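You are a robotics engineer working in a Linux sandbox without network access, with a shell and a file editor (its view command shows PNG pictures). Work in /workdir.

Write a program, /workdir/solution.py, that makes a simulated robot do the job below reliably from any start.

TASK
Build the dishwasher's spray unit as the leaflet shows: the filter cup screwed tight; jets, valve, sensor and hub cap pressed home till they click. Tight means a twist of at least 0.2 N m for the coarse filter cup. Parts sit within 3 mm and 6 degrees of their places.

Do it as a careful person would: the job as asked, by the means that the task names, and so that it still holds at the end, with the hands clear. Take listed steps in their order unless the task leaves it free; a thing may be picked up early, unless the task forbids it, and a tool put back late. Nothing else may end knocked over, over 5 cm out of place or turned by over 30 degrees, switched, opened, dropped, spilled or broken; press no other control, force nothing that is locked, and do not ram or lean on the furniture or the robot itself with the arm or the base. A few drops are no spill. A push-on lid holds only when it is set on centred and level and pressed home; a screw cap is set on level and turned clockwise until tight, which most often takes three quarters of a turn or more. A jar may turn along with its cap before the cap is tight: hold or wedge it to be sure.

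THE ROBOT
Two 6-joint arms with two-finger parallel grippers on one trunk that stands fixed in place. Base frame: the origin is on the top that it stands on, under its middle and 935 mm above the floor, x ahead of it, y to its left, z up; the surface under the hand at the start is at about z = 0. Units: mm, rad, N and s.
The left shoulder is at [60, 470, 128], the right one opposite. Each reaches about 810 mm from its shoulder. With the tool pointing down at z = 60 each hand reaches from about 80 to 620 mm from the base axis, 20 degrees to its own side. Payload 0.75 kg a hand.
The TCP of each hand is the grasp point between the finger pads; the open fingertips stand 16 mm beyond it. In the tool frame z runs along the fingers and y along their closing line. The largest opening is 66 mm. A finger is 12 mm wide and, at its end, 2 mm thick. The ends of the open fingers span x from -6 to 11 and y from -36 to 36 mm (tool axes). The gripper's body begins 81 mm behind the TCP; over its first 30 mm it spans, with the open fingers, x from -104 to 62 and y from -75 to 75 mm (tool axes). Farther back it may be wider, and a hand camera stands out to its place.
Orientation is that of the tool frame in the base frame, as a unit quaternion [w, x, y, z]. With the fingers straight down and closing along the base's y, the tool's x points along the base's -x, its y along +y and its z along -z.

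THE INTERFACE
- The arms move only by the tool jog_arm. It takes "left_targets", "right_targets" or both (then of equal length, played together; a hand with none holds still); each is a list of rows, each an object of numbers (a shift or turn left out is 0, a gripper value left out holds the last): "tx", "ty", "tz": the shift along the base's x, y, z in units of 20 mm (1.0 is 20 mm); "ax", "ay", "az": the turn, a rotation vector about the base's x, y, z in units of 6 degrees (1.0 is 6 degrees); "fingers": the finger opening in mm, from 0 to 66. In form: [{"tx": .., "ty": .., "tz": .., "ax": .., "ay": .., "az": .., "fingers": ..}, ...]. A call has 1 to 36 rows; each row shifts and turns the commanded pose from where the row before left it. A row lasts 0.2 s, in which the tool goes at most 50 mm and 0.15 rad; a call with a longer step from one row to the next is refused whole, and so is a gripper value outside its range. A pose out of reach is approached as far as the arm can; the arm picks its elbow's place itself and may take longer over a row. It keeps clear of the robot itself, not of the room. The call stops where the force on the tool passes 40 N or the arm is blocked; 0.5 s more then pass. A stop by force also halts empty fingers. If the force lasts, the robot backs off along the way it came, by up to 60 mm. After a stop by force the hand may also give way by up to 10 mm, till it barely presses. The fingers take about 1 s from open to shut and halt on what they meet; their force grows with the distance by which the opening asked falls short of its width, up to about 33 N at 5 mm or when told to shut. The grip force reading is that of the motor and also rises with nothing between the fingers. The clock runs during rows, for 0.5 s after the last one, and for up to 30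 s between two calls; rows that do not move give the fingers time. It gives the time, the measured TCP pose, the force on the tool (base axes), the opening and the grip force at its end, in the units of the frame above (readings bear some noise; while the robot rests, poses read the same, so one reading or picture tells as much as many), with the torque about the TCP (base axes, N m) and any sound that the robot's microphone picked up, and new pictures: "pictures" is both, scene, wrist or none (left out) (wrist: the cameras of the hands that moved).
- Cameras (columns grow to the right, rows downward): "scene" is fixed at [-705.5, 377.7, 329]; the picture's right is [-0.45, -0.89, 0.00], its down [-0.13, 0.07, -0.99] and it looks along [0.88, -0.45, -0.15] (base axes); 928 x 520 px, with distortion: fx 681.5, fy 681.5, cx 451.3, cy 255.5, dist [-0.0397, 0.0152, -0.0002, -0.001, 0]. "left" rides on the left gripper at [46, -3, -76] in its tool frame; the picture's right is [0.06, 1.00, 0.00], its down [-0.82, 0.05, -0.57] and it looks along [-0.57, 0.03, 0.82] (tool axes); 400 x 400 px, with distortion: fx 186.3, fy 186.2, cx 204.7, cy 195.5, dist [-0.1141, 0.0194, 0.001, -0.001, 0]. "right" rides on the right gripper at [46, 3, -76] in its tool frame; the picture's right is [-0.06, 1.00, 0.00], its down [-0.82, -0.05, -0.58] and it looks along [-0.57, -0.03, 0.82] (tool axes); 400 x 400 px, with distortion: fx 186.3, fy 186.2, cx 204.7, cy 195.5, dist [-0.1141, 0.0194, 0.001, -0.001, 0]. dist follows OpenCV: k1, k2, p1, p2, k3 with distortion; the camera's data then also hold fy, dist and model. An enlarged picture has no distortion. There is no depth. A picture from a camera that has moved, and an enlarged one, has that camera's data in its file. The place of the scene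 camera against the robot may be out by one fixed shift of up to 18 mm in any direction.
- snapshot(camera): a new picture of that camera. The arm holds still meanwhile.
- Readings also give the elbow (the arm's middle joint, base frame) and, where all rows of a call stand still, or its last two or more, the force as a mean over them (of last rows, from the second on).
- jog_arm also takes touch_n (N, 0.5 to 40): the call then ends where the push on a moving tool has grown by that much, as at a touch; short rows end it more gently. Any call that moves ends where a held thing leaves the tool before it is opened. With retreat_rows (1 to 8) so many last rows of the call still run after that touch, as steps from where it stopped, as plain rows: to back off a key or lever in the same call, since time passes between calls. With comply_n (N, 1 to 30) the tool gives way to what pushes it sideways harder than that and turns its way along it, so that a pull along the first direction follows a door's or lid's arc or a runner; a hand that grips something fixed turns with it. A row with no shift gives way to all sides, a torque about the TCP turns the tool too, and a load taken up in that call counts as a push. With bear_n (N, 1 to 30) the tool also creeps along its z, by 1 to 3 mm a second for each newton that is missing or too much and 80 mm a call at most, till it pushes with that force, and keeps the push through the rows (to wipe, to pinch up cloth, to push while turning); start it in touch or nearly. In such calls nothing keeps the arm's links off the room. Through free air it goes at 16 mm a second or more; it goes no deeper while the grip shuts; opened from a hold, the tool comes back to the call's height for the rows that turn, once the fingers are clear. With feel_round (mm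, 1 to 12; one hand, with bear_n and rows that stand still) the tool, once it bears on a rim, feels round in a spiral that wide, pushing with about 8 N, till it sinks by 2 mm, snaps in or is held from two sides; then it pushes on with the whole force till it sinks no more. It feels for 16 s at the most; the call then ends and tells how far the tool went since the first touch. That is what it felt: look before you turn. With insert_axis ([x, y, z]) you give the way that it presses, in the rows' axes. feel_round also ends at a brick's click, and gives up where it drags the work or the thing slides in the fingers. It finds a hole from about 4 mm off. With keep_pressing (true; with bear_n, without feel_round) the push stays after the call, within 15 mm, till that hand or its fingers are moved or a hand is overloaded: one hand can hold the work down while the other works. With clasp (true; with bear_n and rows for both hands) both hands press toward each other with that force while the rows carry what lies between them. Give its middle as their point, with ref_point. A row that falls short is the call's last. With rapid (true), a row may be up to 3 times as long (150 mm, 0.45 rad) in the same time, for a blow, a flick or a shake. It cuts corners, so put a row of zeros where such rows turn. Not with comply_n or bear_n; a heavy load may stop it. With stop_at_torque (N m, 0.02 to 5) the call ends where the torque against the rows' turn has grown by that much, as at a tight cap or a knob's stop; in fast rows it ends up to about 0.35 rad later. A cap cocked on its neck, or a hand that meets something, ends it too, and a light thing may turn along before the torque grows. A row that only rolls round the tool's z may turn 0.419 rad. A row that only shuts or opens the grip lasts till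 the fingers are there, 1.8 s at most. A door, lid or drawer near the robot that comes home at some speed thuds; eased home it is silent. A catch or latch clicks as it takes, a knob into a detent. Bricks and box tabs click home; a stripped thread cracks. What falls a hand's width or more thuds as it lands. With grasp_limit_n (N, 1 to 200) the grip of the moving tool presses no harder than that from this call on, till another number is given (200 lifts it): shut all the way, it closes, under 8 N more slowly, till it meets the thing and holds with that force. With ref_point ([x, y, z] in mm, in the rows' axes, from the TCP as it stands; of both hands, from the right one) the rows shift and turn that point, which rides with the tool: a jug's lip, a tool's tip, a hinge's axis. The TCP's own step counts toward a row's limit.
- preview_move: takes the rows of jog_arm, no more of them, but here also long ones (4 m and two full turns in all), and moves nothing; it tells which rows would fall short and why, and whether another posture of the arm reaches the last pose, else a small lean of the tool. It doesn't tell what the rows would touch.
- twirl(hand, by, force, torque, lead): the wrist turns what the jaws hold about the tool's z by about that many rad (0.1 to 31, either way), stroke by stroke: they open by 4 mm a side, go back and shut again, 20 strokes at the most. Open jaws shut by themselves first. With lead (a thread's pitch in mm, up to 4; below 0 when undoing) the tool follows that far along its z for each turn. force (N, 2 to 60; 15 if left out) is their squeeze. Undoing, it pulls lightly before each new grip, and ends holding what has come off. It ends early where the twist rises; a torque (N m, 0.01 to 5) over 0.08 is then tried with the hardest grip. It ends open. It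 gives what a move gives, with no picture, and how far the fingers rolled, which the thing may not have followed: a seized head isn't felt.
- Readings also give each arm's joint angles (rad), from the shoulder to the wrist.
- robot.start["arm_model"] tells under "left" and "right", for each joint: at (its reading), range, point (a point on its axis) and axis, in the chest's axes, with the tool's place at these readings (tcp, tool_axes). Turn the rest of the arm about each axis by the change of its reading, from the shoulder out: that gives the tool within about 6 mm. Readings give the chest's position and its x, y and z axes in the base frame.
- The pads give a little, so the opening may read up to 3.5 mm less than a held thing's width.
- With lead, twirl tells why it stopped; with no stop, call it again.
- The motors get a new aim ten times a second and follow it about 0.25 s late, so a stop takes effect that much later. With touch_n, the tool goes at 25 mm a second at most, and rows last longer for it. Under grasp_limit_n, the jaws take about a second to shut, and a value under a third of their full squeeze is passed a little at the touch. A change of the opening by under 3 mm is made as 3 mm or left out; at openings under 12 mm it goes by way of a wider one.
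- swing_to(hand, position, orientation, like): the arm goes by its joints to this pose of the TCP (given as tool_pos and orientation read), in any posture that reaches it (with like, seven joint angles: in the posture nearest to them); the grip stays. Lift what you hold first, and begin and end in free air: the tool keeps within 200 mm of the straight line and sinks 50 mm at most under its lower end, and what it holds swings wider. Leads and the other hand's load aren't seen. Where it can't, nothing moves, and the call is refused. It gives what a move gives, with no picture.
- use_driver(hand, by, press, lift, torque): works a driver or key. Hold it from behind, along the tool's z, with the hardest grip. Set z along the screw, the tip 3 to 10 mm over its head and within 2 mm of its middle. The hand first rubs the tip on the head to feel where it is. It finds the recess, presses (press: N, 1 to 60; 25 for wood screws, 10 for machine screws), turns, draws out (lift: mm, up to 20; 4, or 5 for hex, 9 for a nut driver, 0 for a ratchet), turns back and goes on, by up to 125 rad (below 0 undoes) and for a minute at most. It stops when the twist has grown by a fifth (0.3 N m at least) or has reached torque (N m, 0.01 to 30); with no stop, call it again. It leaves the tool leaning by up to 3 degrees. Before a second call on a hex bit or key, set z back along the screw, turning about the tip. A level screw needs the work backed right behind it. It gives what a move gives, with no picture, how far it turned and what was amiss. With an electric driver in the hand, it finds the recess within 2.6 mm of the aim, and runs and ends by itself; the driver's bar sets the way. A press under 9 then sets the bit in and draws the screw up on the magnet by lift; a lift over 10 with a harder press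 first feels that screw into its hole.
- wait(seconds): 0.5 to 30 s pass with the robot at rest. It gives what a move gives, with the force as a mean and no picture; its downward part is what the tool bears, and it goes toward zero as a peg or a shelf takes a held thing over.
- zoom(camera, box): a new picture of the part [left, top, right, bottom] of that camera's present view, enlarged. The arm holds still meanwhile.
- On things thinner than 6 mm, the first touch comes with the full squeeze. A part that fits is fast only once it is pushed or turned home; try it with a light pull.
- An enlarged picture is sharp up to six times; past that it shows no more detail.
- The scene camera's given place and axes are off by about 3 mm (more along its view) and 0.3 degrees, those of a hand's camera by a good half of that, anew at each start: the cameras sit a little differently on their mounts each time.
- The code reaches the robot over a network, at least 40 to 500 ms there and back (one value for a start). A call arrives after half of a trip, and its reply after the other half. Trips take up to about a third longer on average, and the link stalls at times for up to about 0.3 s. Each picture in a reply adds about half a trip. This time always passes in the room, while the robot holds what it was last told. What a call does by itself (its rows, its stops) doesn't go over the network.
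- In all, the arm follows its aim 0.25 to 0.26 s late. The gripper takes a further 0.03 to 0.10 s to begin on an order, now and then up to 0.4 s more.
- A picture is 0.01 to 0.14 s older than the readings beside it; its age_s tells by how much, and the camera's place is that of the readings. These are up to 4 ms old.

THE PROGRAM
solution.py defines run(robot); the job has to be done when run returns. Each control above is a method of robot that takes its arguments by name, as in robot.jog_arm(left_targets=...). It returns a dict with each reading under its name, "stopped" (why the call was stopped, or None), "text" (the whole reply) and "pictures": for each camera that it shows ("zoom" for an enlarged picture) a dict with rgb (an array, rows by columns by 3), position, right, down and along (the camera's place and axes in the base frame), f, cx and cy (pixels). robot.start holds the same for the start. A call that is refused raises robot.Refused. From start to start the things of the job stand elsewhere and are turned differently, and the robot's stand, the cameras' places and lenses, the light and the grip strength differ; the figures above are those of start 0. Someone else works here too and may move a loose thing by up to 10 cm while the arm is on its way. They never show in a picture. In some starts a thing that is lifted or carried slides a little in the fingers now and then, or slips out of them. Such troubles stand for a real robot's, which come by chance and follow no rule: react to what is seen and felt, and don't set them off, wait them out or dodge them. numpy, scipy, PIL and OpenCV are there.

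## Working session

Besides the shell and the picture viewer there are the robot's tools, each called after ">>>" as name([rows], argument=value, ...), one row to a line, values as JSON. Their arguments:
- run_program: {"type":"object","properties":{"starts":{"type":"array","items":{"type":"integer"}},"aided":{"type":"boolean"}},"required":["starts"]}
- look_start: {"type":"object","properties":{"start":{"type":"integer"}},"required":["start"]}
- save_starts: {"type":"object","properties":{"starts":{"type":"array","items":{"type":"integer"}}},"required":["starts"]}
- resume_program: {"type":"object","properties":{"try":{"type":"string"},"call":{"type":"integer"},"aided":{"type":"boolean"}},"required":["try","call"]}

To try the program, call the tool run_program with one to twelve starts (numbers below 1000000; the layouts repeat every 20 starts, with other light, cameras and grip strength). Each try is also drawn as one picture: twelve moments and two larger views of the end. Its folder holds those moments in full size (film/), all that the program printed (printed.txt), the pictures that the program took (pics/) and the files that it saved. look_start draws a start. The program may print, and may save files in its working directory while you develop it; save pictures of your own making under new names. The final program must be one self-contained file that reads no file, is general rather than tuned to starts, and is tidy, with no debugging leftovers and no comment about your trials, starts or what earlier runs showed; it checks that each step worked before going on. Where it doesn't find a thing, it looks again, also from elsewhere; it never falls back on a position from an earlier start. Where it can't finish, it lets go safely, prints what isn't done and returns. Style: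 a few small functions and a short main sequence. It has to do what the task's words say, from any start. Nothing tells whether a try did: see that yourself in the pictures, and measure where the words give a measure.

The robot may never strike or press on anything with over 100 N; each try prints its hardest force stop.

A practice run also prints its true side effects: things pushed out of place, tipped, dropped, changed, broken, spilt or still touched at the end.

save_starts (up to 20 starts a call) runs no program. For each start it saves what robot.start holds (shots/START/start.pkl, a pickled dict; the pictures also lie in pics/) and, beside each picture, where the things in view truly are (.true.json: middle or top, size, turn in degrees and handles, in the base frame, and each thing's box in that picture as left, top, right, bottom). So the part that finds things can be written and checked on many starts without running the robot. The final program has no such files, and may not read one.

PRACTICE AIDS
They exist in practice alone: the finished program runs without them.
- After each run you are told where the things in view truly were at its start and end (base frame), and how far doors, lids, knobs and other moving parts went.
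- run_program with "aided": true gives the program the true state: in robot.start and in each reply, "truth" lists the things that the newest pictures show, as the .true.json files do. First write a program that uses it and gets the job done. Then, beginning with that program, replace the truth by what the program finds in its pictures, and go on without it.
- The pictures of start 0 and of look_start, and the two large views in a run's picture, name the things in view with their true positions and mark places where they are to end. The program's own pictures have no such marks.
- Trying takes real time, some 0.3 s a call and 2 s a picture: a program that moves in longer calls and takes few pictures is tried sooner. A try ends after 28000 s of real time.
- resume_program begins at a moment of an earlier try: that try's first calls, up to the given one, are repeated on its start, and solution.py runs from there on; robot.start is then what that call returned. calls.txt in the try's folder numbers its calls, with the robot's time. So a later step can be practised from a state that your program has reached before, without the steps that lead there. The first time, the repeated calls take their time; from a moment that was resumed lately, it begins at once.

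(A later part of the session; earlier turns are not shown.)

```bash
cd /workdir && cat src/a_geom.py src/b_shape.py
```

```text
"""Builds the dishwasher's spray unit in the leaflet's order, guided by the two hand cameras."""
from dataclasses import dataclass, field
from functools import cache
from heapq import heappop, heappush
from itertools import combinations, count

import cv2
import numpy as np
from numpy.linalg import inv, norm
from scipy.optimize import least_squares
from scipy.spatial import cKDTree
from scipy.spatial.transform import Rotation

X, Y, Z = np.eye(3)
DEG = np.pi / 180


class Trouble(Exception):
    """A step did not work."""


# ---------------------------------------------------------------- poses (4 x 4 matrices, mm)

def pose(at=(0, 0, 0), turn=(0, 0, 0)):
    out = np.eye(4)
    out[:3, :3], out[:3, 3] = cv2.Rodrigues(np.array(turn, float))[0], at
    return out


def put(frame, points):
    return np.asarray(points) @ frame[:3, :3].T + frame[:3, 3]


def moved(frame, step):
    """The frame shifted by step[:3] and turned about its origin by step[3:], in the outer axes."""
    out = pose(turn=step[3:]) @ frame if len(step) > 3 else frame.copy()
    out[:3, 3] = frame[:3, 3] + step[:3]
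    return out


def up(frame, rise):
    return moved(frame, rise * Z)


def gap(start, end):
    """The step that takes one frame to the other."""
    return np.r_[end[:3, 3] - start[:3, 3], Rotation.from_matrix(end[:3, :3] @ start[:3, :3].T).as_rotvec()]


def unit(v):
    return v / (norm(v, axis=-1, keepdims=True) + 1e-12)


def bearing(v):
    return np.arctan2(v[..., 1], v[..., 0])


def turns(number):
    return np.arange(number) * 2 * np.pi / number


@cache
def spins(number):
    return np.array([pose(turn=angle * Z) for angle in turns(number)])


def circle(x, y, z, r):
    return spins(36)[:, :3, 0] * r + (x, y, z)


def steps(start, end, stride):
    return np.linspace(start, end, int(np.ceil(np.max(abs(np.subtract(end, start)) / stride))) + 1)


def grid(*axes):
    return np.stack(np.meshgrid(*axes, indexing='ij'), -1).reshape(-1, len(axes)).astype(float)


# ---------------------------------------------------------------- the arms' geometry

SIDES = {'left': -1, 'right': 1}
UPPER_ARM, ELBOW_CRANK, FOREARM, HAND_LENGTH = 305.9, 0.1966, 300.0, 199.8
LOWEST = np.array([-3.05, -1.81, 0.2, -3.05, -1.83, -3.05])
HIGHEST = np.array([3.05, 1.22, 3.1, 3.05, 2.19, 3.05])


def attitude(heading, tilt=0.0):
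    """The tool pointing down, then tilted toward the heading about the line on which its fingers close."""
    return pose(turn=heading * Z) @ pose(turn=(np.pi - tilt) * Y)


def shoulder(side):
    return np.array([60.0, -470 * side, 128])


def chain(side, q):
    """The tool's pose, and each joint's place and axis."""
    axes = (side * Z, Y, Y, side * Z, Y, side * Z)
    links = (shoulder(side), 0 * Z, UPPER_ARM * (np.sin(ELBOW_CRANK) * X + np.cos(ELBOW_CRANK) * Z),
             FOREARM * Z, 0 * Z, 0 * Z)
    frame, joints = np.eye(4), []
    for link, axis, angle in zip(links, axes, q):
        frame = frame @ pose(link, axis * angle)
        joints.append((frame[:3, 3], frame[:3, :3] @ axis))
    return frame @ pose(HAND_LENGTH * Z), *np.swapaxes(joints, 0, 1)


def joints_for(side, tool):
    """The joint angles for one tool pose or many. Where the arm is too short, the elbow is stretched past its limit."""
    wrist = tool[..., :3, 3] - HAND_LENGTH * tool[..., :3, 2] - shoulder(side)
    bend = np.arccos(np.clip(((wrist ** 2).sum(-1) - UPPER_ARM ** 2 - FOREARM ** 2) / (2 * UPPER_ARM * FOREARM), -1, 1))
    lean = np.arccos(unit(wrist)[..., 2]) - np.arctan2(FOREARM * np.sin(bend), UPPER_ARM + FOREARM * np.cos(bend))
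    rest = Rotation.from_euler('zy', -np.stack([bearing(wrist), lean + bend], -1)).as_matrix() @ tool[..., :3, :3]
    return np.stack([side * bearing(wrist), lean - ELBOW_CRANK, bend + ELBOW_CRANK, side * bearing(rest[..., 2]),
                     np.arccos(np.clip(rest[..., 2, 2], -1, 1)), side * np.arctan2(rest[..., 2, 1], -rest[..., 2, 0])], -1)


def weight_torques(side, q):
    """What the arm's own weight asks of each joint (N m)."""
    tool, places, axes = chain(side, q)
    lumps = ((2, 8.7, places[2]), (3, 4.0, places[3]), (6, 7.4, put(tool, (-12, 0, -120))))
    return sum((np.arange(6) < n) * np.cross(axes, at - places)[:, 2] * -weight / 1000 for n, weight, at in lumps)


# ---------------------------------------------------------------- shapes

ANY, LIGHT, DARK = (0, 0, 0), (0.33, 0.33, 0.33), (-0.33, -0.33, -0.33)
RED, BROWN, ORANGE, YELLOW, GREEN, SKY, BLUE = (tuple(np.cos(hue * DEG - turns(3))) for hue in (3, 17, 24, 50, 123, 207, 215))


def cloud(slices, spacing):
    """Points that fill a body which is given by slices (z, x range, y range)."""
    return np.vstack([grid(steps(*row[1:3], spacing), steps(*row[3:], spacing), row[:1])
                      for a, b in zip(slices, slices[1:]) for row in steps(np.hstack(a), np.hstack(b), spacing)])


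@dataclass
class Solid:
    """An upright drum (size: its radius) or block (size: its half sides). Its outline is seen by its tint."""
    low: float
    high: float
    size: object
    tint: tuple = None
    x: float = 0
    y: float = 0
    bevel: float = 0
    bore: float = 0

    def corners(self):
        levels = ((self.low, self.bevel), (self.low + self.bevel, 0), (self.high - self.bevel, 0), (self.high, self.bevel))
        if np.ndim(self.size):
            return np.vstack([grid((-1, 1), (-1, 1), [z]) * (*np.subtract(self.size, less), 1) + (self.x, self.y, 0)
                              for z, less in levels])
        return np.vstack([circle(self.x, self.y, z, self.size - less) for z, less in levels])

    def slices(self):
        half_x, half_y = np.broadcast_to(self.size, 2)
        return [(z, (self.x - half_x, self.x + half_x), (self.y - half_y, self.y + half_y)) for z in (self.low, self.high)]

    def distance(self, points):
        x, y, z = points[..., 0] - self.x, points[..., 1] - self.y, points[..., 2]
        if np.ndim(self.size):
            across = np.maximum(abs(x) - self.size[0], abs(y) - self.size[1])
        else:
            across = np.sqrt(x * x + y * y) - self.size
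        along = np.maximum(self.low - z, z - self.high)
        outside = np.maximum(np.maximum(across, along), 0.707 * (across + along + self.bevel))
        return np.maximum(outside, self.bore - self.size - across) if self.bore else outside


@dataclass(eq=False)
class Shape:
    """A kind of part. Its frame lies in its foot, with z toward its top."""
    name: str
    solids: list
    rims: list = ()           # (points, tint) of the edges that show on its upper faces
    marks: list = ()          # (middle, inner radius, outer radius, tint) of the patches that give it away from above
    grip: tuple = None        # the point between the pads
    width: float = 0          # how wide it is there
    bite: float = 5           # how far the fingertips go past that point
    squeeze: float = 200      # the most that the grip may press (N)
    spins: int = 16           # how many turns about its axis are told apart that all look alike
    lies: float = None        # the tilt at which it lies on its side
    disc: float = None        # the radius of the disc that tells its top from its foot

    def __post_init__(self):
        self.height = max(solid.high for solid in self.solids)
        self.corners = np.vstack([solid.corners() for solid in self.solids])
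        self.points = np.vstack([cloud(solid.slices(), 16) for solid in self.solids])
        self.flip = pose(self.height * Z, np.pi * X)
        self.reach = norm(self.points - self.height / 2 * Z, axis=1).max()

    def span(self, grasp):
        """How wide it is between the fingers of a tool with this pose in its frame."""
        return self.height if abs(grasp[2, 1]) > 0.5 else self.width

    def gape(self, grasp, play=11):
        return min(self.span(grasp) + play, 66)

    def resting(self, place, heading, tilt=0.0):
        """Its pose when it rests on that place with its top tilted toward the heading."""
        frame = pose(place, heading * Z) @ pose(turn=tilt * Y) @ pose(-self.height / 2 * Z)
        return up(frame, place[2] - put(frame, self.corners)[:, 2].min())


@dataclass(eq=False)
class Thing:
    shape: Shape
    pose: np.ndarray
    floor: float = 0                              # the height of what it rests on while it is loose
    bears: list = field(default_factory=list)     # the things that are fitted to it
    seat: object = None                           # where it is fitted itself
    is_home: bool = False
    discs: tuple = ((), ())                       # how clearly each look at its top, and at its foot, showed a disc

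    def move_to(self, frame):
        for thing in self.bears:
            thing.move_to(frame @ inv(self.pose) @ thing.pose)
        self.pose = frame

    def reverse(self):
        """Takes its other end for its top."""
        self.pose, self.discs = self.pose @ self.shape.flip, self.discs[::-1]

    def rested(self):
        """Its pose, set right for a thing that rests on its floor."""
        tilt = self.shape.lies if self.is_lying else np.arccos(np.sign(self.axis[2]))
        heading = bearing(self.axis) if self.is_lying else bearing(self.pose[:, 1]) - np.pi / 2
        return self.shape.resting((*self.middle[:2], self.floor), heading, tilt)

    @property
    def is_lying(self):
        return abs(self.axis[2]) < 0.7

    def family(self):
        return [self] + [member for thing in self.bears for member in thing.family()]

    @property
    def at(self):
        return self.pose[:3, 3]

    @property
    def axis(self):
        return self.pose[:3, 2]

    @property
    def middle(self):
        return self.at + self.axis * self.shape.height / 2

    @property
    def points(self):
        return put(self.pose, self.shape.points)


def clearance(points, things):
    """Each point's distance from the nearest of the things, up to 70 mm."""
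    nearest, flat = np.full(points.shape[:-1], 70.0), points.reshape(-1, 3)
    low, high = flat.min(0), flat.max(0)
    for thing in things:
        if norm(thing.middle - np.clip(thing.middle, low, high)) < thing.shape.reach + 70:
            local = (points - thing.at) @ thing.pose[:3, :3]
            for solid in thing.shape.solids:
                nearest = np.minimum(nearest, solid.distance(local))
    return nearest


def ring(name, height, radius, bore, tint, **traits):
    rims = [(circle(0, 0, z, r), ANY) for z, r in ((height, radius - 0.5), (height, bore + 1), (1, bore))]
    return Shape(name, [Solid(0, height, radius, ANY if tint is LIGHT else tint, bevel=0.5, bore=bore)], rims,
                 [(height * Z, bore, radius, tint)], width=2 * radius, **traits)


def peg(name, levels, radius, tint, **traits):
    return Shape(name, [Solid(low, high, radius, tint, bevel=0.9) for low, high in zip(levels, levels[1:])], [],
                 [(1.3 * radius * Z, 0, 1.2 * radius, tint)], width=2 * radius, bite=5.3, lies=90 * DEG, **traits)


DECK, WELL = 44, 82
SENSOR_PORT, VALVE_PORT = (-64, 46), (-64, -36)
INNER_SOCKETS, END_SOCKETS = (-50, 50, -85, 85, -120, 120), (-155, 155)

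SUMP = Shape('sump',
             [Solid(0, DECK - 0.1, (111, 76), None, 25), Solid(DECK, 82, 16, ANY, bevel=1.5), Solid(81, 135, 10, ANY, bevel=1),
              Solid(DECK, 52, 13.4, GREEN, *SENSOR_PORT, bore=10.3), Solid(DECK, 52, 13.4, RED, *VALVE_PORT, bore=10.3)],
             [(grid((-85, 135), (-75, 75), [DECK]), LIGHT), (circle(WELL, 0, DECK, 26.6), DARK), (circle(0, 0, 135, 6.8), DARK)],
             [((*SENSOR_PORT, 54), 0, 14, GREEN), ((*VALVE_PORT, 54), 0, 14, RED), ((WELL, 0, DECK), 0, 26, DARK)], spins=1)
SENSOR = peg('sensor', (0, 28), 10, GREEN, grip=18 * Z, disc=5.1)
VALVE = peg('valve', (0, 24), 10, RED, grip=16 * Z, disc=6.8)
WASH_JET = peg('wash jet', (0, 6, 19), 7, BLUE, grip=13 * Z, disc=1.8)
DRIVE_JET = peg('drive jet', (0, 6, 19), 7, ORANGE, grip=13 * Z, disc=3.3)
TUBE = ring('filter tube', 47, 26, 20.4, LIGHT, grip=41 * Z)
SEAL = ring('hub seal', 8, 16.2, 10.3, BROWN, grip=4.5 * Z, bite=3, squeeze=7)
BEARING = ring('bearing ring', 10, 18, 10.4, LIGHT, grip=5.5 * Z, bite=3.5)
THRUST = ring('thrust ring', 8, 15, 10.4, YELLOW, grip=4.5 * Z, bite=3)
CAP = Shape('hub cap', [Solid(0, 14.5, 16, ANY), Solid(0, 17.5, 13)], [(circle(0, 0, 17.5, 13), ANY), (circle(0, 0, 14.5, 16), ANY)],
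            [(16 * Z, 0, 16, LIGHT)], grip=8 * Z, width=32, bite=4)
CUP = Shape('filter cup', [Solid(0, 47, 19.5, SKY, bevel=1.5), Solid(47, 51, 29, SKY, bevel=0.7), Solid(51, 70, 21)], [],
            [(38 * Z, 0, 32, SKY)], grip=49 * Z, width=58, lies=78 * DEG)
STRAINER = Shape('strainer', [Solid(0, 0.9, (79, 59), None, 42), Solid(1, 21, (5.9, 19.7), ANY, 35, bevel=1)],
                 [(grid((-37, 121), (-59, 59), [1]), ANY), (circle(0, 0, 1, 17.1), ANY), (circle(WELL, 0, 1, 26.9), ANY)],
                 [(Z, 0, 17, DARK), (WELL * X + Z, 0, 27, DARK)], grip=(35, 0, 14), width=40, spins=1)
ARM = Shape('spray arm',
            [Solid(0, 18, 22, bore=10.3), Solid(0, 12.9, (172, 15))]
            + [Solid(13, 18.3, 10.2, ORANGE if x in END_SOCKETS else ANY, x, bore=7.3) for x in INNER_SOCKETS + END_SOCKETS],
            [(circle(0, 0, 18, 10.3), DARK), (circle(0, 0, 18, 21.9), LIGHT)]
            + [(circle(x, 0, 13.2, 5), DARK) for x in INNER_SOCKETS + END_SOCKETS],
            [((x, 0, 17), 0, 11, ORANGE) for x in END_SOCKETS], grip=9 * Z, width=44, spins=2)
TOP_WORKS = Shape('room for the spray arm', [Solid(95, 138, (178, 28)), Solid(95, 147, 25)])

# In the order in which they are best told from all else.
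KIT = [ARM, STRAINER, CUP, TUBE, THRUST, BEARING, CAP, SEAL, VALVE, SENSOR] + [DRIVE_JET] * 2 + [WASH_JET] * 6
```

```bash
cd /workdir && cat src/d_hand.py src/e_room.py
```

```text
# ---------------------------------------------------------------- one hand

# How far the readings may be out: joint zeros, sag per N m, the camera's mount, the arm's stand.
ERROR_SPREAD = np.r_[[2 * DEG] * 6, np.multiply((0, 0.1, 0.2, 1, 1, 0), DEG), 2, 2, 2, [0.3 * DEG] * 3,
                     2, 2, 2, 0.3 * DEG, 0.3 * DEG, 0]
STIFFNESS = np.array([95, 240, 210, 50, 55, 25])                   # N m per rad
STICTION = np.array([0.0048, 0.003, 0.0098, 0.0028, 0.0028, 0.0075])  # rad that a joint stays short of its aim
GRIND = np.array([0, 0.0014, 0, 0, 0, 0])                          # more of that per N m of the arm's weight
DROOP = np.array([0, 0.003, 0.003, 0.02, 0.009, 0])                # rad per N m of the arm's weight
ROW_KEYS, ROW_UNITS = ('tx', 'ty', 'tz', 'ax', 'ay', 'az'), np.repeat((20, 6 * DEG), 3)
FINGER = ((16, (-3, 7), (0, 2.5)), (-32, (-21, 19), (5, 24)), (-48, (-27, 27), (7, 28)), (-74, (-19, 19), (8, 28)))


def reading_pose(at, *axes):
    return pose(at, Rotation.from_matrix(np.transpose(axes)).as_rotvec())


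def camera_reading(picture):
    return reading_pose(*(picture[key] for key in ('position', 'right', 'down', 'along')))


def finger_blinds(opening):
    """Corners (tool frame) of what the hand hides from its camera, with a small margin."""
    finger = np.vstack([grid(np.add(xs, (-1, 1.5)), np.add(ys, (opening / 2 - 1.2, opening / 2 + 1.5)), [z + 1])
                        for z, xs, ys in FINGER])
    return [finger, finger * (1, -1, 1), grid((-19, 0), np.linspace(-75, 75, 9), (-72, -90))]


class Hand:
    """Moves one arm in true poses, making up for the errors of its readings and for its soft, sticky joints."""

    def __init__(self, robot, bench, name):
        self.robot, self.bench, self.readings, self.name, self.side = robot, bench, bench.readings, name, SIDES[name]
        tool = reading_pose(robot.start[name + '_tool_pos'], *robot.start['arm_model'][name]['tool_axes'])
        self.mount = inv(tool) @ camera_reading(robot.start['pictures'][name])
        self.errors = np.zeros(len(ERROR_SPREAD))
        self.lead = np.array([-STICTION, STICTION])
        self.aim, self.aim_is_known = self.joints, False
        self.home = pose((290, -400 * self.side, 230)) @ attitude(0)
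        self.held = self.grasp = self.picked_at = None

    def call(self, control, **arguments):
        try:
            reply = getattr(self.robot, control)(**arguments)
        except self.robot.Refused as refusal:
            reply = {'stopped': str(refusal), 'text': ''}
        self.readings.update(reply)
        self.bench.heard += ''.join(line for line in reply['text'].splitlines() if 'heard' in line)
        if self.held:
            self.held.pose = self.tool @ inv(self.grasp)
        if reply['stopped']:
            for hand in self.bench.hands:
                if hand is self or hand.name + '_targets' in arguments:
                    hand.aim, hand.aim_is_known = hand.joints, False
            raise Trouble(reply['stopped'])
        return reply

    @property
    def joints(self):
        """The joint readings, sharpened by the finer reading of the tool's place."""
        q = np.delete(self.readings[self.name + '_joint angles'], 2)
        tool, places, axes = chain(self.side, q)
        levers = np.cross(axes, tool[:3, 3] - places).T
        return q + np.linalg.lstsq(levers, self.readings[self.name + '_tool_pos'] - tool[:3, 3], rcond=0.05)[0]

    @property
    def other(self):
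        return next(hand for hand in self.bench.hands if hand is not self)

    @property
    def opening(self):
        return self.readings[self.name + '_opening']

    @property
    def tool(self):
        return self.true_pose(self.joints, self.errors)

    def true_pose(self, q, errors, torques=None):
        torques = weight_torques(self.side, q) if torques is None else torques
        return pose(errors[18:21], errors[21:]) @ chain(self.side, q + errors[:6] + errors[6:12] * torques)[0]

    def lens(self, errors):
        return pose(errors[12:15], errors[15:18]) @ self.mount

    def joints_at(self, tool):
        """The joint readings at which the tool truly has this pose, or None if it is out of reach."""
        q = joints_for(self.side, inv(pose(self.errors[18:21], self.errors[21:])) @ tool)
        readings = q - self.errors[:6] - self.errors[6:12] * weight_torques(self.side, q)
        return readings if q[2] > LOWEST[2] and np.all((readings > LOWEST) & (readings < HIGHEST)) else None

    def aim_for(self, q, way):
        """What the motors must aim at for the joints to come to rest at q, coming that way."""
        share, weight = np.clip(0.5 + way / 0.003, 0, 1), weight_torques(self.side, q)
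        return q - DROOP * weight + (2 * share - 1) * GRIND * abs(weight) + (1 - share) * self.lead[0] + share * self.lead[1]

    def swing(self, q):
        self.aim = self.aim_for(q, q - self.joints)
        target = chain(self.side, self.aim)[0]
        self.call('swing_to', hand=self.name, position=target[:3, 3].tolist(), like=np.insert(self.aim, 2, 0).tolist(),
                  orientation=np.roll(Rotation.from_matrix(target[:3, :3]).as_quat(), 1).tolist())
        self.aim_is_known = True

    def rows(self, aims):
        """The rows that take the motors through these aims: one for each, or more where they lie far apart."""
        rows = []
        for aim in aims:
            number, excess = 1, 1.0
            while excess >= 1:
                number = int(np.ceil(number * excess))
                frames = [chain(self.side, q)[0] for q in np.linspace(self.aim, aim, number + 1)]
                gaps = np.array([gap(a, b) for a, b in zip(frames, frames[1:])])
                excess = (norm(gaps.reshape(-1, 2, 3), axis=2) / (45, 0.14)).max()
            rows += [dict(zip(ROW_KEYS, row)) for row in (gaps / ROW_UNITS).round(7).tolist()]
            self.aim = aim
        return rows

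    def jog(self, aims, fingers=None, **options):
        rows = self.rows(aims)
        if fingers is not None:
            rows[0]['fingers'] = float(fingers)
        for i in range(0, len(rows), 36):
            self.call('jog_arm', **{self.name + '_targets': rows[i:i + 36]}, **options)

    def load(self, q, force):
        """How much farther the motors must aim for the fingertips to push with this force."""
        tool, places, axes = chain(self.side, q)
        return np.cross(axes, put(tool, 20 * Z) - places) @ force / 1000 / STIFFNESS

    def follow(self, path, fingers=None):
        """Goes through these joint angles and comes to rest at the last."""
        aims, rest = [], self.joints
        for q in path:
            if q is None:
                raise Trouble('out of reach')
            aims.append(self.aim_for(q, q - rest))
            rest = np.clip(rest, q - 0.0015, q + 0.0015)
        self.jog(aims + [aims[-1]] * 2 + [self.aim_for(q, 0)], fingers)

    def glide(self, target, stride=20, fingers=None):
        """Goes straight to the pose, about stride mm a row."""
        start = self.tool
        step = gap(start, target)
        number = int(max(norm(step[:3]) / stride, norm(step[3:]) / 0.11)) + 1
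        self.follow([self.joints_at(moved(start, share * step)) for share in np.arange(1, number + 1) / number], fingers)

    def settle(self, target, within=0.5, tries=4, **options):
        """Glides through free air till the pose is met, learning how far the joints stay behind."""
        for _ in range(tries):
            before = self.joints
            self.glide(target, **options)
            q = self.joints_at(target)
            went = np.array([q - before < -0.002, q - before > 0.002])
            self.lead += 0.2 * went * np.clip(q - self.joints, -0.005, 0.005)
            if norm(gap(self.tool, target)[:3]) < within:
                break

    def grip(self, opening, **options):
        self.jog([self.aim], opening, **options)
        return self.opening

    def look(self, points=None):
        """A picture, enlarged on these points if there are any."""
        if points is None:
            picture = self.call('snapshot', camera=self.name)['pictures'][self.name]
        else:
            pixels = View(self.robot.start['pictures'][self.name], self.tool @ self.lens(self.errors)).pixels(points)
            half = np.clip(np.ptp(pixels, axis=0).max() / 2 + 12, 34, 199)
            middle = np.clip((pixels.min(0) + pixels.max(0)) / 2, half, 400 - half)
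            box = np.r_[middle - half, middle + half].round().astype(int).tolist()
            picture = self.call('zoom', camera=self.name, box=box)['pictures']['zoom']
        q = joints_for(self.side, camera_reading(picture) @ inv(self.mount))
        return self.view(picture, q, self.opening)

    def view(self, picture, q, opening):
        tool = self.true_pose(q, self.errors)
        view = View(picture, tool @ self.lens(self.errors), [put(tool, blind) for blind in finger_blinds(opening)])
        view.hand, view.tool, view.source = self, tool, (picture, q, opening)
        return view


def calibrate(hands, sightings, sump):
    """Finds the errors of the arms' readings and the sump's place from sightings (view, fit) of the sump."""
    notes = []
    for view, found in sightings:
        spread = inv(found.certainty + 1e-6 * np.eye(6)) + np.diag([0.3] * 3 + [0.001] * 3) ** 2
        q = view.source[1]
        notes.append((view.hand, q, weight_torques(view.hand.side, q), inv(view.camera) @ found.pose,
                      np.linalg.cholesky(inv(spread)).T))

    def unpack(x):
        return moved(sump, np.r_[x[:2], 0, 0, 0, x[2] * DEG]), dict(zip(hands, x[3:].reshape(len(hands), -1) * ERROR_SPREAD))

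    def misses(x):
        place, errors = unpack(x)
        return np.concatenate([weigh @ gap(place, hand.true_pose(q, errors[hand], torques) @ hand.lens(errors[hand]) @ seen)
                               for hand, q, torques, seen, weigh in notes] + [x[3:]])

    place, errors = unpack(least_squares(misses, np.zeros(3 + len(hands) * len(ERROR_SPREAD)), x_scale=10,
                                         loss='soft_l1', f_scale=2, max_nfev=15).x)
    for hand in hands:
        hand.errors = errors[hand]
    return place


# ---------------------------------------------------------------- keeping clear of things

HAND_BODY = (((-74, (-19, 19), (-75, 75)), (-98, (-24, 24), (-75, 75))),                                    # rail
             ((-73, (40, 61), (-9, 9)), (-93, (30, 62), (-12, 12)), (-110, (20, 50), (-12, 12))),           # camera
             ((-97, (-104, -100), (-22, 22)), (-118, (-114, -40), (-22, 22)), (-138, (-75, -40), (-22, 22))),  # bracket
             ((-98, (-36, 32), (-40, 40)), (-140, (-38, 32), (-30, 30))))                                   # motor
ARM_BASE = Shape('arm base', [Solid(0, 22, 108), Solid(0, 80, 80), Solid(0, 165, 62)])
MAST = Shape('mast', [Solid(0, 62, 48), Solid(0, 160, 35, x=-5), Solid(0, 500, 40, x=-35)])
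FIXTURES = [Thing(MAST, pose())] + [Thing(ARM_BASE, pose(shoulder(side) * (1, 1, 0))) for side in SIDES.values()]


class Bench:
    """The two hands and all that is known to be on the counter."""

    def __init__(self, robot):
        self.readings = dict(robot.start)
        self.hands = [Hand(robot, self, name) for name in SIDES]
        self.sump, self.loose, self.heard = None, [], ''
        self.clutter = grid(steps(100, 700, 15), steps(-700, 700, 15), [135])

    @property
    def things(self):
        return FIXTURES + self.loose + (self.sump.family() if self.sump else [])

    def fitted(self, shape):
        return next(thing for thing in self.sump.family() if thing.shape is shape)

    def lacks(self, shape):
        return sum(thing.shape is shape for thing in self.things) < KIT.count(shape)


@cache
def hand_points(opening):
    """Points (tool frame) that stand for the hand, and how far each is to keep from things."""
    finger = np.vstack([cloud(FINGER[:2], 7), cloud(FINGER[1:], 14)]) + opening / 2 * Y
    points = np.vstack([finger, finger * (1, -1, 1)] + [cloud(slices, 19) for slices in HAND_BODY])
    return points, np.minimum(0.8 + 0.07 * (16 - points[:, 2]), 10)


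def link_points(side, q):
    """Points along the middle of the upper arm, and of the forearm up to the hand."""
    tool, places, _ = chain(side, q)
    return np.linspace(places[1], places[2], 12), np.vstack([np.linspace(places[2], places[4], 12), put(tool, -165 * Z)])


def strain(side, tools):
    """How awkward each pose is for the arm; infinite if it is out of reach."""
    q, tilt = joints_for(side, tools), np.arccos(np.clip(-tools[:, 2, 2], -1, 1))
    is_reached = np.all((q > LOWEST + 0.14) & (q < HIGHEST - 0.14), 1) & (q[:, 4] > 0.25) & (tilt < 60 * DEG)
    terms = tilt / 0.8, 0.35 / (q[:, 2] - 0.19), q[:, 3] / 2.5, 0.35 / (q[:, 4] + 0.01), q[:, 5] / 4
    return np.where(is_reached, np.square(terms).sum(0), np.inf)


class Space:
    """The room that a hand has while the other one stands at a given pose, or else at home."""

    def __init__(self, hand, other_tool=None, without=(), besides=()):
        other, other_tool = hand.other, hand.other.home if other_tool is None else other_tool
        forearm = link_points(other.side, joints_for(other.side, other_tool))[1]
        self.hand, self.things = hand, [t for t in (*hand.bench.things, *besides) if t not in (hand.held, *without)]
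        self.tree = cKDTree(np.vstack([hand.bench.clutter, put(other_tool, hand_points(20)[0])]
                                      + [forearm + 35 * way for way in (X, Y, Z, -X, -Y, -Z)]))

    def distance(self, points):
        return np.minimum(clearance(points, self.things), self.tree.query(points, distance_upper_bound=76)[0] - 6)

    def room(self, tool, opening, spare=0, laden=False):
        """How many times over the arm has the room that it needs at this pose, besides so many mm to spare."""
        hand, (points, margins) = self.hand, hand_points(round(opening))
        points = put(tool, points)
        if np.any(points[:, 2] < spare + margins):
            return 0.0
        upper_arm, forearm = link_points(hand.side, joints_for(hand.side, tool))
        if cKDTree(np.vstack([upper_arm, forearm[:-5]])).query(points)[0].min() < 45:
            return 0.0
        if laden and hand.held:
            load = put(tool @ inv(hand.grasp), hand.held.shape.points)
            if min(self.distance(load).min(), load[:, 2].min()) < spare - 5:
                return 0.0
        return min(((self.distance(points) - spare) / margins).min(), (self.distance(forearm).min() - spare - 32) / 10)

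    def easiest(self, tools, opening, rise):
        """The pose, out of these, that is best reached from this far above, and what it costs."""
        strains = np.maximum(strain(self.hand.side, tools), strain(self.hand.side, pose(rise * Z) @ tools))
        best, least = None, np.inf
        for i in np.argsort(strains):
            if strains[i] + 0.2 >= least:
                break
            room = self.room(tools[i], opening)
            room = min(room, self.room(up(tools[i], rise), opening), self.room(up(tools[i], 75), opening)) if room > 1 else room
            cost = strains[i] + 1.5 * max(0, 2.5 - room) ** 2
            if room > 1 and cost < least:
                best, least = tools[i], cost
        return best, least


def climb(hand, q, level):
    """Joint angles that take the tool up to that level: straight while the arm reaches, then from the shoulder."""
    tool, path = hand.true_pose(q, hand.errors), [q]
    for rise in np.arange(25, level - tool[2, 3] + 13, 25):
        q = hand.joints_at(up(tool, rise))
        path.append(q if q is not None and q[2] > 0.5 and q[4] > 0.2 else path[-1] - (0, 0.045, 0, 0, 0, 0))
    return path


def route(hand, target, opening):
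    """Joint angles for a clear way to the target: up, across (with the arm drawn in, if need be) and down."""
    space, start, end = Space(hand, hand.other.tool), hand.joints, hand.joints_at(target)

    def is_clear(path, spare):
        return all(space.room(hand.true_pose(q, hand.errors), opening, spare, True) > 1 for q in path)

    if end is None:
        raise Trouble('out of reach')
    for via in [], [np.r_[q[0], hand.joints_at(hand.home)[1:5], q[5]] for q in (start, end)]:
        for level in (0, 90, 130, 170, 210, 250, 300):
            out, back = climb(hand, start, level), climb(hand, end, level)
            corners = [out[-1], *via, back[-1]]
            across = np.vstack([steps(a, b, (0.03, 0.03, 0.04, 0.08, 0.08, 0.12)) for a, b in zip(corners, corners[1:])])
            if is_clear(across[::-1], 18) and is_clear(out[2:] + back[1:], -4):
                return out + corners + back[::-1]
    raise Trouble('no clear way for the %s hand' % hand.name)


def travel(hand, target, opening=None, alone=True):
    """Takes the hand to the target through free air. If it is to work alone, the other hand goes home first."""
    if alone:
        park(hand.other)
    if not hand.aim_is_known:
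        hand.follow(climb(hand, hand.joints, min(hand.tool[2, 3] + 60, 230)))
        hand.swing(hand.joints)
    hand.follow(route(hand, target, max(hand.opening, opening or 0)), opening)
    if norm(gap(hand.tool, target)[:3]) > 10:
        hand.aim, hand.aim_is_known = hand.joints, False
        raise Trouble('the %s hand did not arrive' % hand.name)


def park(hand):
    if norm(gap(hand.tool, hand.home)[:3]) > 20:
        travel(hand, hand.home, alone=False)
```

```bash
cd /workdir && cat src/h_plan.py src/j_main.py src/z_dev.py
```

```text
# ---------------------------------------------------------------- choosing how to take things

PINCH = np.array([2.0, 0, 16])     # the point between the fingertips (tool frame)
RISE = 30                          # how far above its work a hand stops to look


@dataclass(eq=False)
class Seat:
    shape: Shape
    guide: Shape        # what the part goes into or onto
    at: tuple           # where its foot comes to rest, in the guide's frame
    mouth: float        # how far above that it first meets the guide
    fit: str = 'loose'  # or 'click', 'tight' or 'screw'

    def frame(self, guide_pose):
        """The part's upright pose in this seat."""
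        return pose(put(guide_pose, self.at), bearing(guide_pose[:, 0]) * Z)


# In the leaflet's order.
SEATS = [Seat(SENSOR, SUMP, (*SENSOR_PORT, 45.2), 6.8, 'click'), Seat(VALVE, SUMP, (*VALVE_PORT, 45.2), 6.8, 'click'),
         Seat(TUBE, SUMP, (WELL, 0, 11.7), 32.3), Seat(STRAINER, SUMP, (0, 0, 44.5), 90.5),
         Seat(CUP, TUBE, (0, 0, 4.7), 42.3, 'screw'),
         Seat(SEAL, SUMP, (0, 0, 82), 53, 'tight'), Seat(BEARING, SUMP, (0, 0, 90.3), 44.7), Seat(ARM, SUMP, (0, 0, 100.5), 34.5),
         Seat(THRUST, SUMP, (0, 0, 118.5), 16.5), Seat(CAP, SUMP, (0, 0, 126.5), 8.5, 'click'),
         *(Seat(WASH_JET, ARM, (x, 0, 13), 5.3, 'click') for x in INNER_SOCKETS),
         *(Seat(DRIVE_JET, ARM, (x, 0, 13), 5.3, 'click') for x in END_SOCKETS)]


def free_seats(bench):
    return [seat for seat in SEATS if all(thing.seat is not seat for thing in bench.things)]


@dataclass(eq=False)
class Hold:
    hand: Hand
    grasp: np.ndarray     # the tool's pose in the part's frame

    def tools(self, thing):
        """The tool poses in which the hold fits the thing where it is."""
        return thing.pose @ spins(thing.shape.spins) @ self.grasp


def grasp_at(point, slant, bite, heading=0.0):
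    return pose(point) @ attitude(heading, -slant * DEG) @ pose(bite * Z - PINCH)


def grasps(shape):
    """The firm ways to hold a part: from its top, and ever more from its side."""
    firm = [grasp_at(shape.grip, slant, shape.bite - 2.5 * abs(np.sin(2 * slant * DEG)), heading)
            for slant in ((0, 20, 33, 39, 45, 52, 65, 90, 110, -90) if shape.lies else (0, 18, 33))
            for heading in turns(1 + (shape.spins == 1))]
    return firm + [shape.flip @ grasp_at(shape.grip, 45, 2.8)] * bool(shape.disc)


def cramped_grasps(shape):
    """More ways to get a peg out of a tight place: with the very fingertips, across it or from end to end."""
    middle = shape.height / 2 * Z
    level = [grasp_at(middle, side * slant, 2.5) for slant in range(50, 131, 10) for side in (1, -1)]
    level.append(pose(middle, np.pi / 2 * X) @ pose(2.5 * Z - PINCH))
    return [pose(turn=roll * DEG * Z) @ grasp for grasp in level for roll in (0, 7.5, -7.5) if shape.disc]


def touches(point):
    """Tool poses in which the fingertips, upright or leaning, touch this point from above."""
    return np.vstack([pose(point) @ spins(16) @ attitude(0, -lean * DEG) @ pose(5 * (lean > 0) * X - PINCH)
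                      for lean in (0, 18, 33, 45)])


def prop_spot(arm, seat):
    """Where the spray arm is to be held down while a jet is pressed into this seat: at its other end."""
    end = END_SOCKETS[seat.at[0] < 0]
    return end, 0, 32.5 if any(jet.seat.at[0] == end for jet in arm.bears) else 13.5


def prop_pose(hand, seat):
    arm = hand.bench.fitted(ARM)
    return Space(hand).easiest(touches(put(arm.pose, prop_spot(arm, seat)) + 10 * Z), 0, RISE)


def space_at(hand, seat, part):
    """The room for a hand that works at this seat, and what the other hand's help there costs."""
    prop, cost = prop_pose(hand.other, seat) if seat and seat.guide is ARM else (None, 0)
    return Space(hand, prop, [part]), cost


def resting_places(bench, part):
    """The part as it could be set down on the free places of the counter."""
    shape, places = part.shape, grid(steps(110, 470, 45), steps(-360, 360, 45), [0])
    columns = places[:, None] + steps(0, 120, 20)[:, None] * Z
    is_free = Space(bench.hands[0], without=[part]).distance(columns).min(1) > shape.width / 2 + 30
    attitudes = [(0, 0)] + [(heading, shape.lies) for heading in turns(12) if shape.lies]
    return [Thing(shape, shape.resting(place, *angles)) for place in places[is_free] for angles in attitudes
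            if shape.spins > 2]


def stays_in_reach(bench, part, place):
    """Whether the part, if left in this place, can still be taken with ease once the spray arm is on."""
    top_works = Thing(TOP_WORKS, bench.sump.pose)
    for hand in bench.hands:
        space = Space(hand, without=[part], besides=[top_works])
        if any(space.easiest(Hold(hand, grasp).tools(place), part.shape.gape(grasp), RISE)[1] < 2.5 for grasp in grasps(part.shape)):
            return True
    return False


def plan(bench, part, starts, goals):
    """The cheapest chain of holds and resting places that takes the part from one of the starts to one of the goals."""
    holds = [Hold(hand, grasp) for hand in bench.hands for grasp in grasps(part.shape)]
    makeshifts = [Hold(hand, grasp) for hand in bench.hands for grasp in cramped_grasps(part.shape)]
    places, spaces = goals + resting_places(bench, part), cache(lambda hand, seat: space_at(hand, seat, part))
    tickets, reached = count(), set()
    queue = [(0, next(tickets), None, [start]) for start in starts]
    while queue:
        cost, _, unchecked, chain_so_far = heappop(queue)
        last = chain_so_far[-1]
        if last in reached or cost == np.inf:
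            continue
        if unchecked:
            hold, place, estimate = unchecked
            space, help_cost = spaces(hold.hand, place.seat)
            rise = RISE + (place.seat.mouth if place.seat else 0)
            cost += help_cost + space.easiest(hold.tools(place), part.shape.gape(hold.grasp), rise)[1] - estimate
            heappush(queue, (cost, next(tickets), None, chain_so_far))
        elif last in goals:
            log('plan', part.shape.name, float(cost), tell(chain_so_far))
            return chain_so_far
        else:
            reached.add(last)
            for following in set(places if isinstance(last, Hold) else holds + makeshifts * (last in starts)) - reached:
                hold, place = (last, following) if isinstance(last, Hold) else (following, last)
                estimate = strain(hold.hand.side, hold.tools(place)).min()
                detour = 7 * (place not in goals) if following is place else 12 * (hold not in holds)
                heappush(queue, (cost + estimate + detour, next(tickets), (hold, place, estimate), chain_so_far + [following]))
    raise Trouble('no way to take the %s to its place' % part.shape.name)


# ---------------------------------------------------------------- the job

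def free_hands(bench):
    """Puts back what a hand still holds, and takes both hands out of the way."""
    for hand in bench.hands:
        if hand.held and not holds(hand, hand.held.shape.span(hand.grasp)):
            bench.loose.remove(hand.held)
            hand.held = None
        if not hand.held and hand.opening > 5:
            hand.grip(min(hand.opening + 10, 66))
    for hand in sorted(bench.hands, key=lambda hand: hand.opening < 5):
        park(hand)
    for hand in bench.hands:
        if hand.held:
            travel(hand, up(hand.picked_at @ hand.grasp, RISE))
            set_down(hand, hand.picked_at)
            park(hand)


def advance(bench):
    """Takes the next step of the leaflet. Tells whether the job is done."""
    unfastened, seats = [part for part in bench.sump.family() if not part.is_home], free_seats(bench)
    log('=== step', checkpoint(bench))
    if unfastened:
        (screw_tight if unfastened[0].seat.fit == 'screw' else press_home)(bench, unfastened[0])
    elif seats:
        if seats[0].shape is ARM:
            clear_away(bench)
        install(bench, [seat for seat in seats if seat.shape is seats[0].shape])
    else:
        straighten_arm(bench)
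        free_hands(bench)
    return not (unfastened or seats)


def run(robot):
    bench, setbacks = Bench(robot), 0
    for _ in range(80):
        try:
            if setbacks or not bench.sump:
                free_hands(bench)
                (search if bench.sump else survey)(bench, heading=0.8 * (setbacks % 3))
            if advance(bench):
                print('The spray unit is built.')
                return
            setbacks = 0
        except Trouble as trouble:
            setbacks += 1
            log('TROUBLE', trouble)
            if setbacks > 2:
                break
    print('Not done:', ', '.join(seat.shape.name for seat in free_seats(bench)))


# ================================================================ DEV ONLY
import os as _os, pickle as _pickle, time as _time, traceback as _tb
np.set_printoptions(precision=1, suppress=True, linewidth=200)
class _Dev:
    file = None; n = 0; clock = 0; calls = []
def log(*a):
    if _Dev.file is None: _Dev.file = open('log.txt', 'w')
    _Dev.file.write('%4d %6.1f ' % (_Dev.n, _Dev.clock) + ' '.join('%.2f' % x if isinstance(x, float) else str(x) for x in a) + '\n'); _Dev.file.flush()
def g6(a, b): return gap(a, b) * np.repeat((1, 1 / DEG), 3)
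class _Spy:
    def __init__(s, robot): s.robot, s.start, s.Refused, s.last = robot, robot.start, robot.Refused, dict(robot.start)
    def __getattr__(s, name):
        def f(**kw):
            try: r = getattr(s.robot, name)(**kw)
            except s.Refused as e:
                log('REFUSED', name, e); raise
            _Dev.n += 1; s.last.update(r); _Dev.clock = s.last['clock']
            odd = [l for l in r['text'].split('\n') if not l.startswith(('left', 'right', 'clock', 'chest', 'taken')) and 'times; it has' not in l]
            if odd or r['stopped']: log('   *', name, r['stopped'] or '', ' | '.join(odd)[:400])
            _Dev.calls.append((name, kw, {k: v for k, v in r.items() if k not in ('pictures', 'text')}))
            return r
        return f
_look = Hand.look
def _look2(self, *a, **k):
    v = _look(self, *a, **k); v.n = _Dev.n; p, q, op = v.source
    _Dev.calls[-1][2]['view'] = dict(pic={k: x for k, x in p.items() if k != 'rgb'}, camera=v.camera, tool=v.tool, q=q, op=op, hand=self.name, fits=[])
    cv2.imwrite('v%04d.png' % v.n, p['rgb'][..., ::-1]); return v
Hand.look = _look2
_glide = Hand.glide
def _glide2(self, target, *a, **k):
    b = self.joints; lead = self.lead.copy(); r = _glide(self, target, *a, **k)
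    _Dev.calls[-1][2]['glide'] = dict(hand=self.name, before=b, want=self.joints_at(target), got=self.joints, lead=lead, miss=g6(target, self.tool), caller=_tb.extract_stack()[-2].name); return r
Hand.glide = _glide2
_fit = fit
def fit(view, thing, doubt, search=0.0, others=()):
    F = _fit(view, thing, doubt, search, others)
    if hasattr(view, 'n'): _Dev.calls[view.n - 1][2]['view']['fits'].append((thing.shape.name, thing.pose, doubt, search, F.pose, F.score, F.count, [(o.shape.name, o.pose) for o in others]))
    return F
def tell(chain):
    return ' > '.join('%s%d' % (n.hand.name[0].upper() + 'e' * int(abs(n.grasp[2, 1]) > .5), round(np.arccos(-np.clip(n.grasp[2, 2], -1, 1)) / DEG)) if isinstance(n, Hold) else
                      'seat%d' % n.seat.at[0] if n.seat else '(%d,%d,%s)' % (*n.middle[:2], '%d' % (bearing(n.axis) / DEG) if n.is_lying else 'up') for n in chain)
def crop(view, top):
    s = int(26 * view.scale(top)); cv2.imwrite('d%04d.png' % _Dev.n, cv2.resize(cv2.getRectSubPix(np.ascontiguousarray(view.source[0]['rgb'][..., ::-1]), (s, s), tuple(map(float, view.pixels(top)))), (96, 96), interpolation=cv2.INTER_AREA)); return ''
def after(hand, part):
    F = fit(hand.look(part.points), part, (2, 2, 3, .03, .03, .03), 3, [t for t in hand.bench.things if t is not part]); return '%.2f %d %s' % (F.score, F.count, g6(part.pose, F.pose))
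def draw_map(b, V):
    im = cv2.cvtColor(np.clip(top_view(V, [], 10, LIGHT), 0, 255).astype(np.uint8), cv2.COLOR_GRAY2BGR); px = lambda p: ((p[:, :2] - COUNTER[0, 0, :2]) / CELL).round().astype(np.int32)
    u = px(b.clutter); im[u[:, 0], u[:, 1]] = np.c_[255 - b.clutter[:, 2] * .9, 0 * u[:, 0], b.clutter[:, 2] * .9]
    for p in b.things:
        for so in p.shape.solids: cv2.polylines(im, [cv2.convexHull(px(put(p.pose, so.corners()))[:, ::-1].copy())], True, (0, 255, 0))
    cv2.imwrite('map%04d.png' % _Dev.n, im[::-1, ::-1]); return [s.name for s in dict.fromkeys(KIT) if b.lacks(s)]
def _pack(t): return (t.shape.name, t.pose, t.floor, [_pack(x) for x in t.bears], t.seat and SEATS.index(t.seat) + 1, t.is_home, t.discs)
def _unpack(d): return Thing(next(s for s in KIT + [SUMP] if s.name == d[0]), d[1], d[2], [_unpack(x) for x in d[3]], SEATS[d[4] - 1] if d[4] else None, d[5], d[6])
def checkpoint(b):
    if not _os.path.exists('start.pkl'): _pickle.dump(b.hands[0].robot.start, open('start.pkl', 'wb'))
    _pickle.dump((_pack(b.sump), [_pack(t) for t in b.loose], np.float16(b.clutter), [(h.errors, h.lead, h.aim, h.aim_is_known) for h in b.hands], {k: v for k, v in b.readings.items() if k != 'pictures'}), open('s%04d.pkl' % _Dev.n, 'wb'))
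    return 'cpu %.0f' % _time.process_time()
def restore(b, path):
    s, l, c, hs, rd = _pickle.load(open(path, 'rb')); b.sump, b.loose, b.clutter = _unpack(s), [_unpack(t) for t in l], c.astype(float); b.readings.update(rd)
    for h, x in zip(b.hands, hs): h.errors, h.lead, h.aim, h.aim_is_known = x
_init = Bench.__init__
def _init2(self, robot):
    path = globals().get('RESUME')
    if path: robot.start = _pickle.load(open(_os.path.dirname(path) + '/start.pkl', 'rb')); _Dev.n = _Dev.n0 = int(path[-8:-4]); _Dev.calls += [('', {}, {})] * _Dev.n
    _init(self, robot)
    if path: restore(self, path)
Bench.__init__ = _init2
_run = run
def run(robot):
    t = _time.time()
    try: _run(_Spy(robot))
    except Exception:
        log('CRASH', _tb.format_exc())
    finally:
        log('END real %.0f cpu %.0f' % (_time.time() - t, _time.process_time())); _pickle.dump(_Dev.calls, open('calls.pkl', 'wb'))
```

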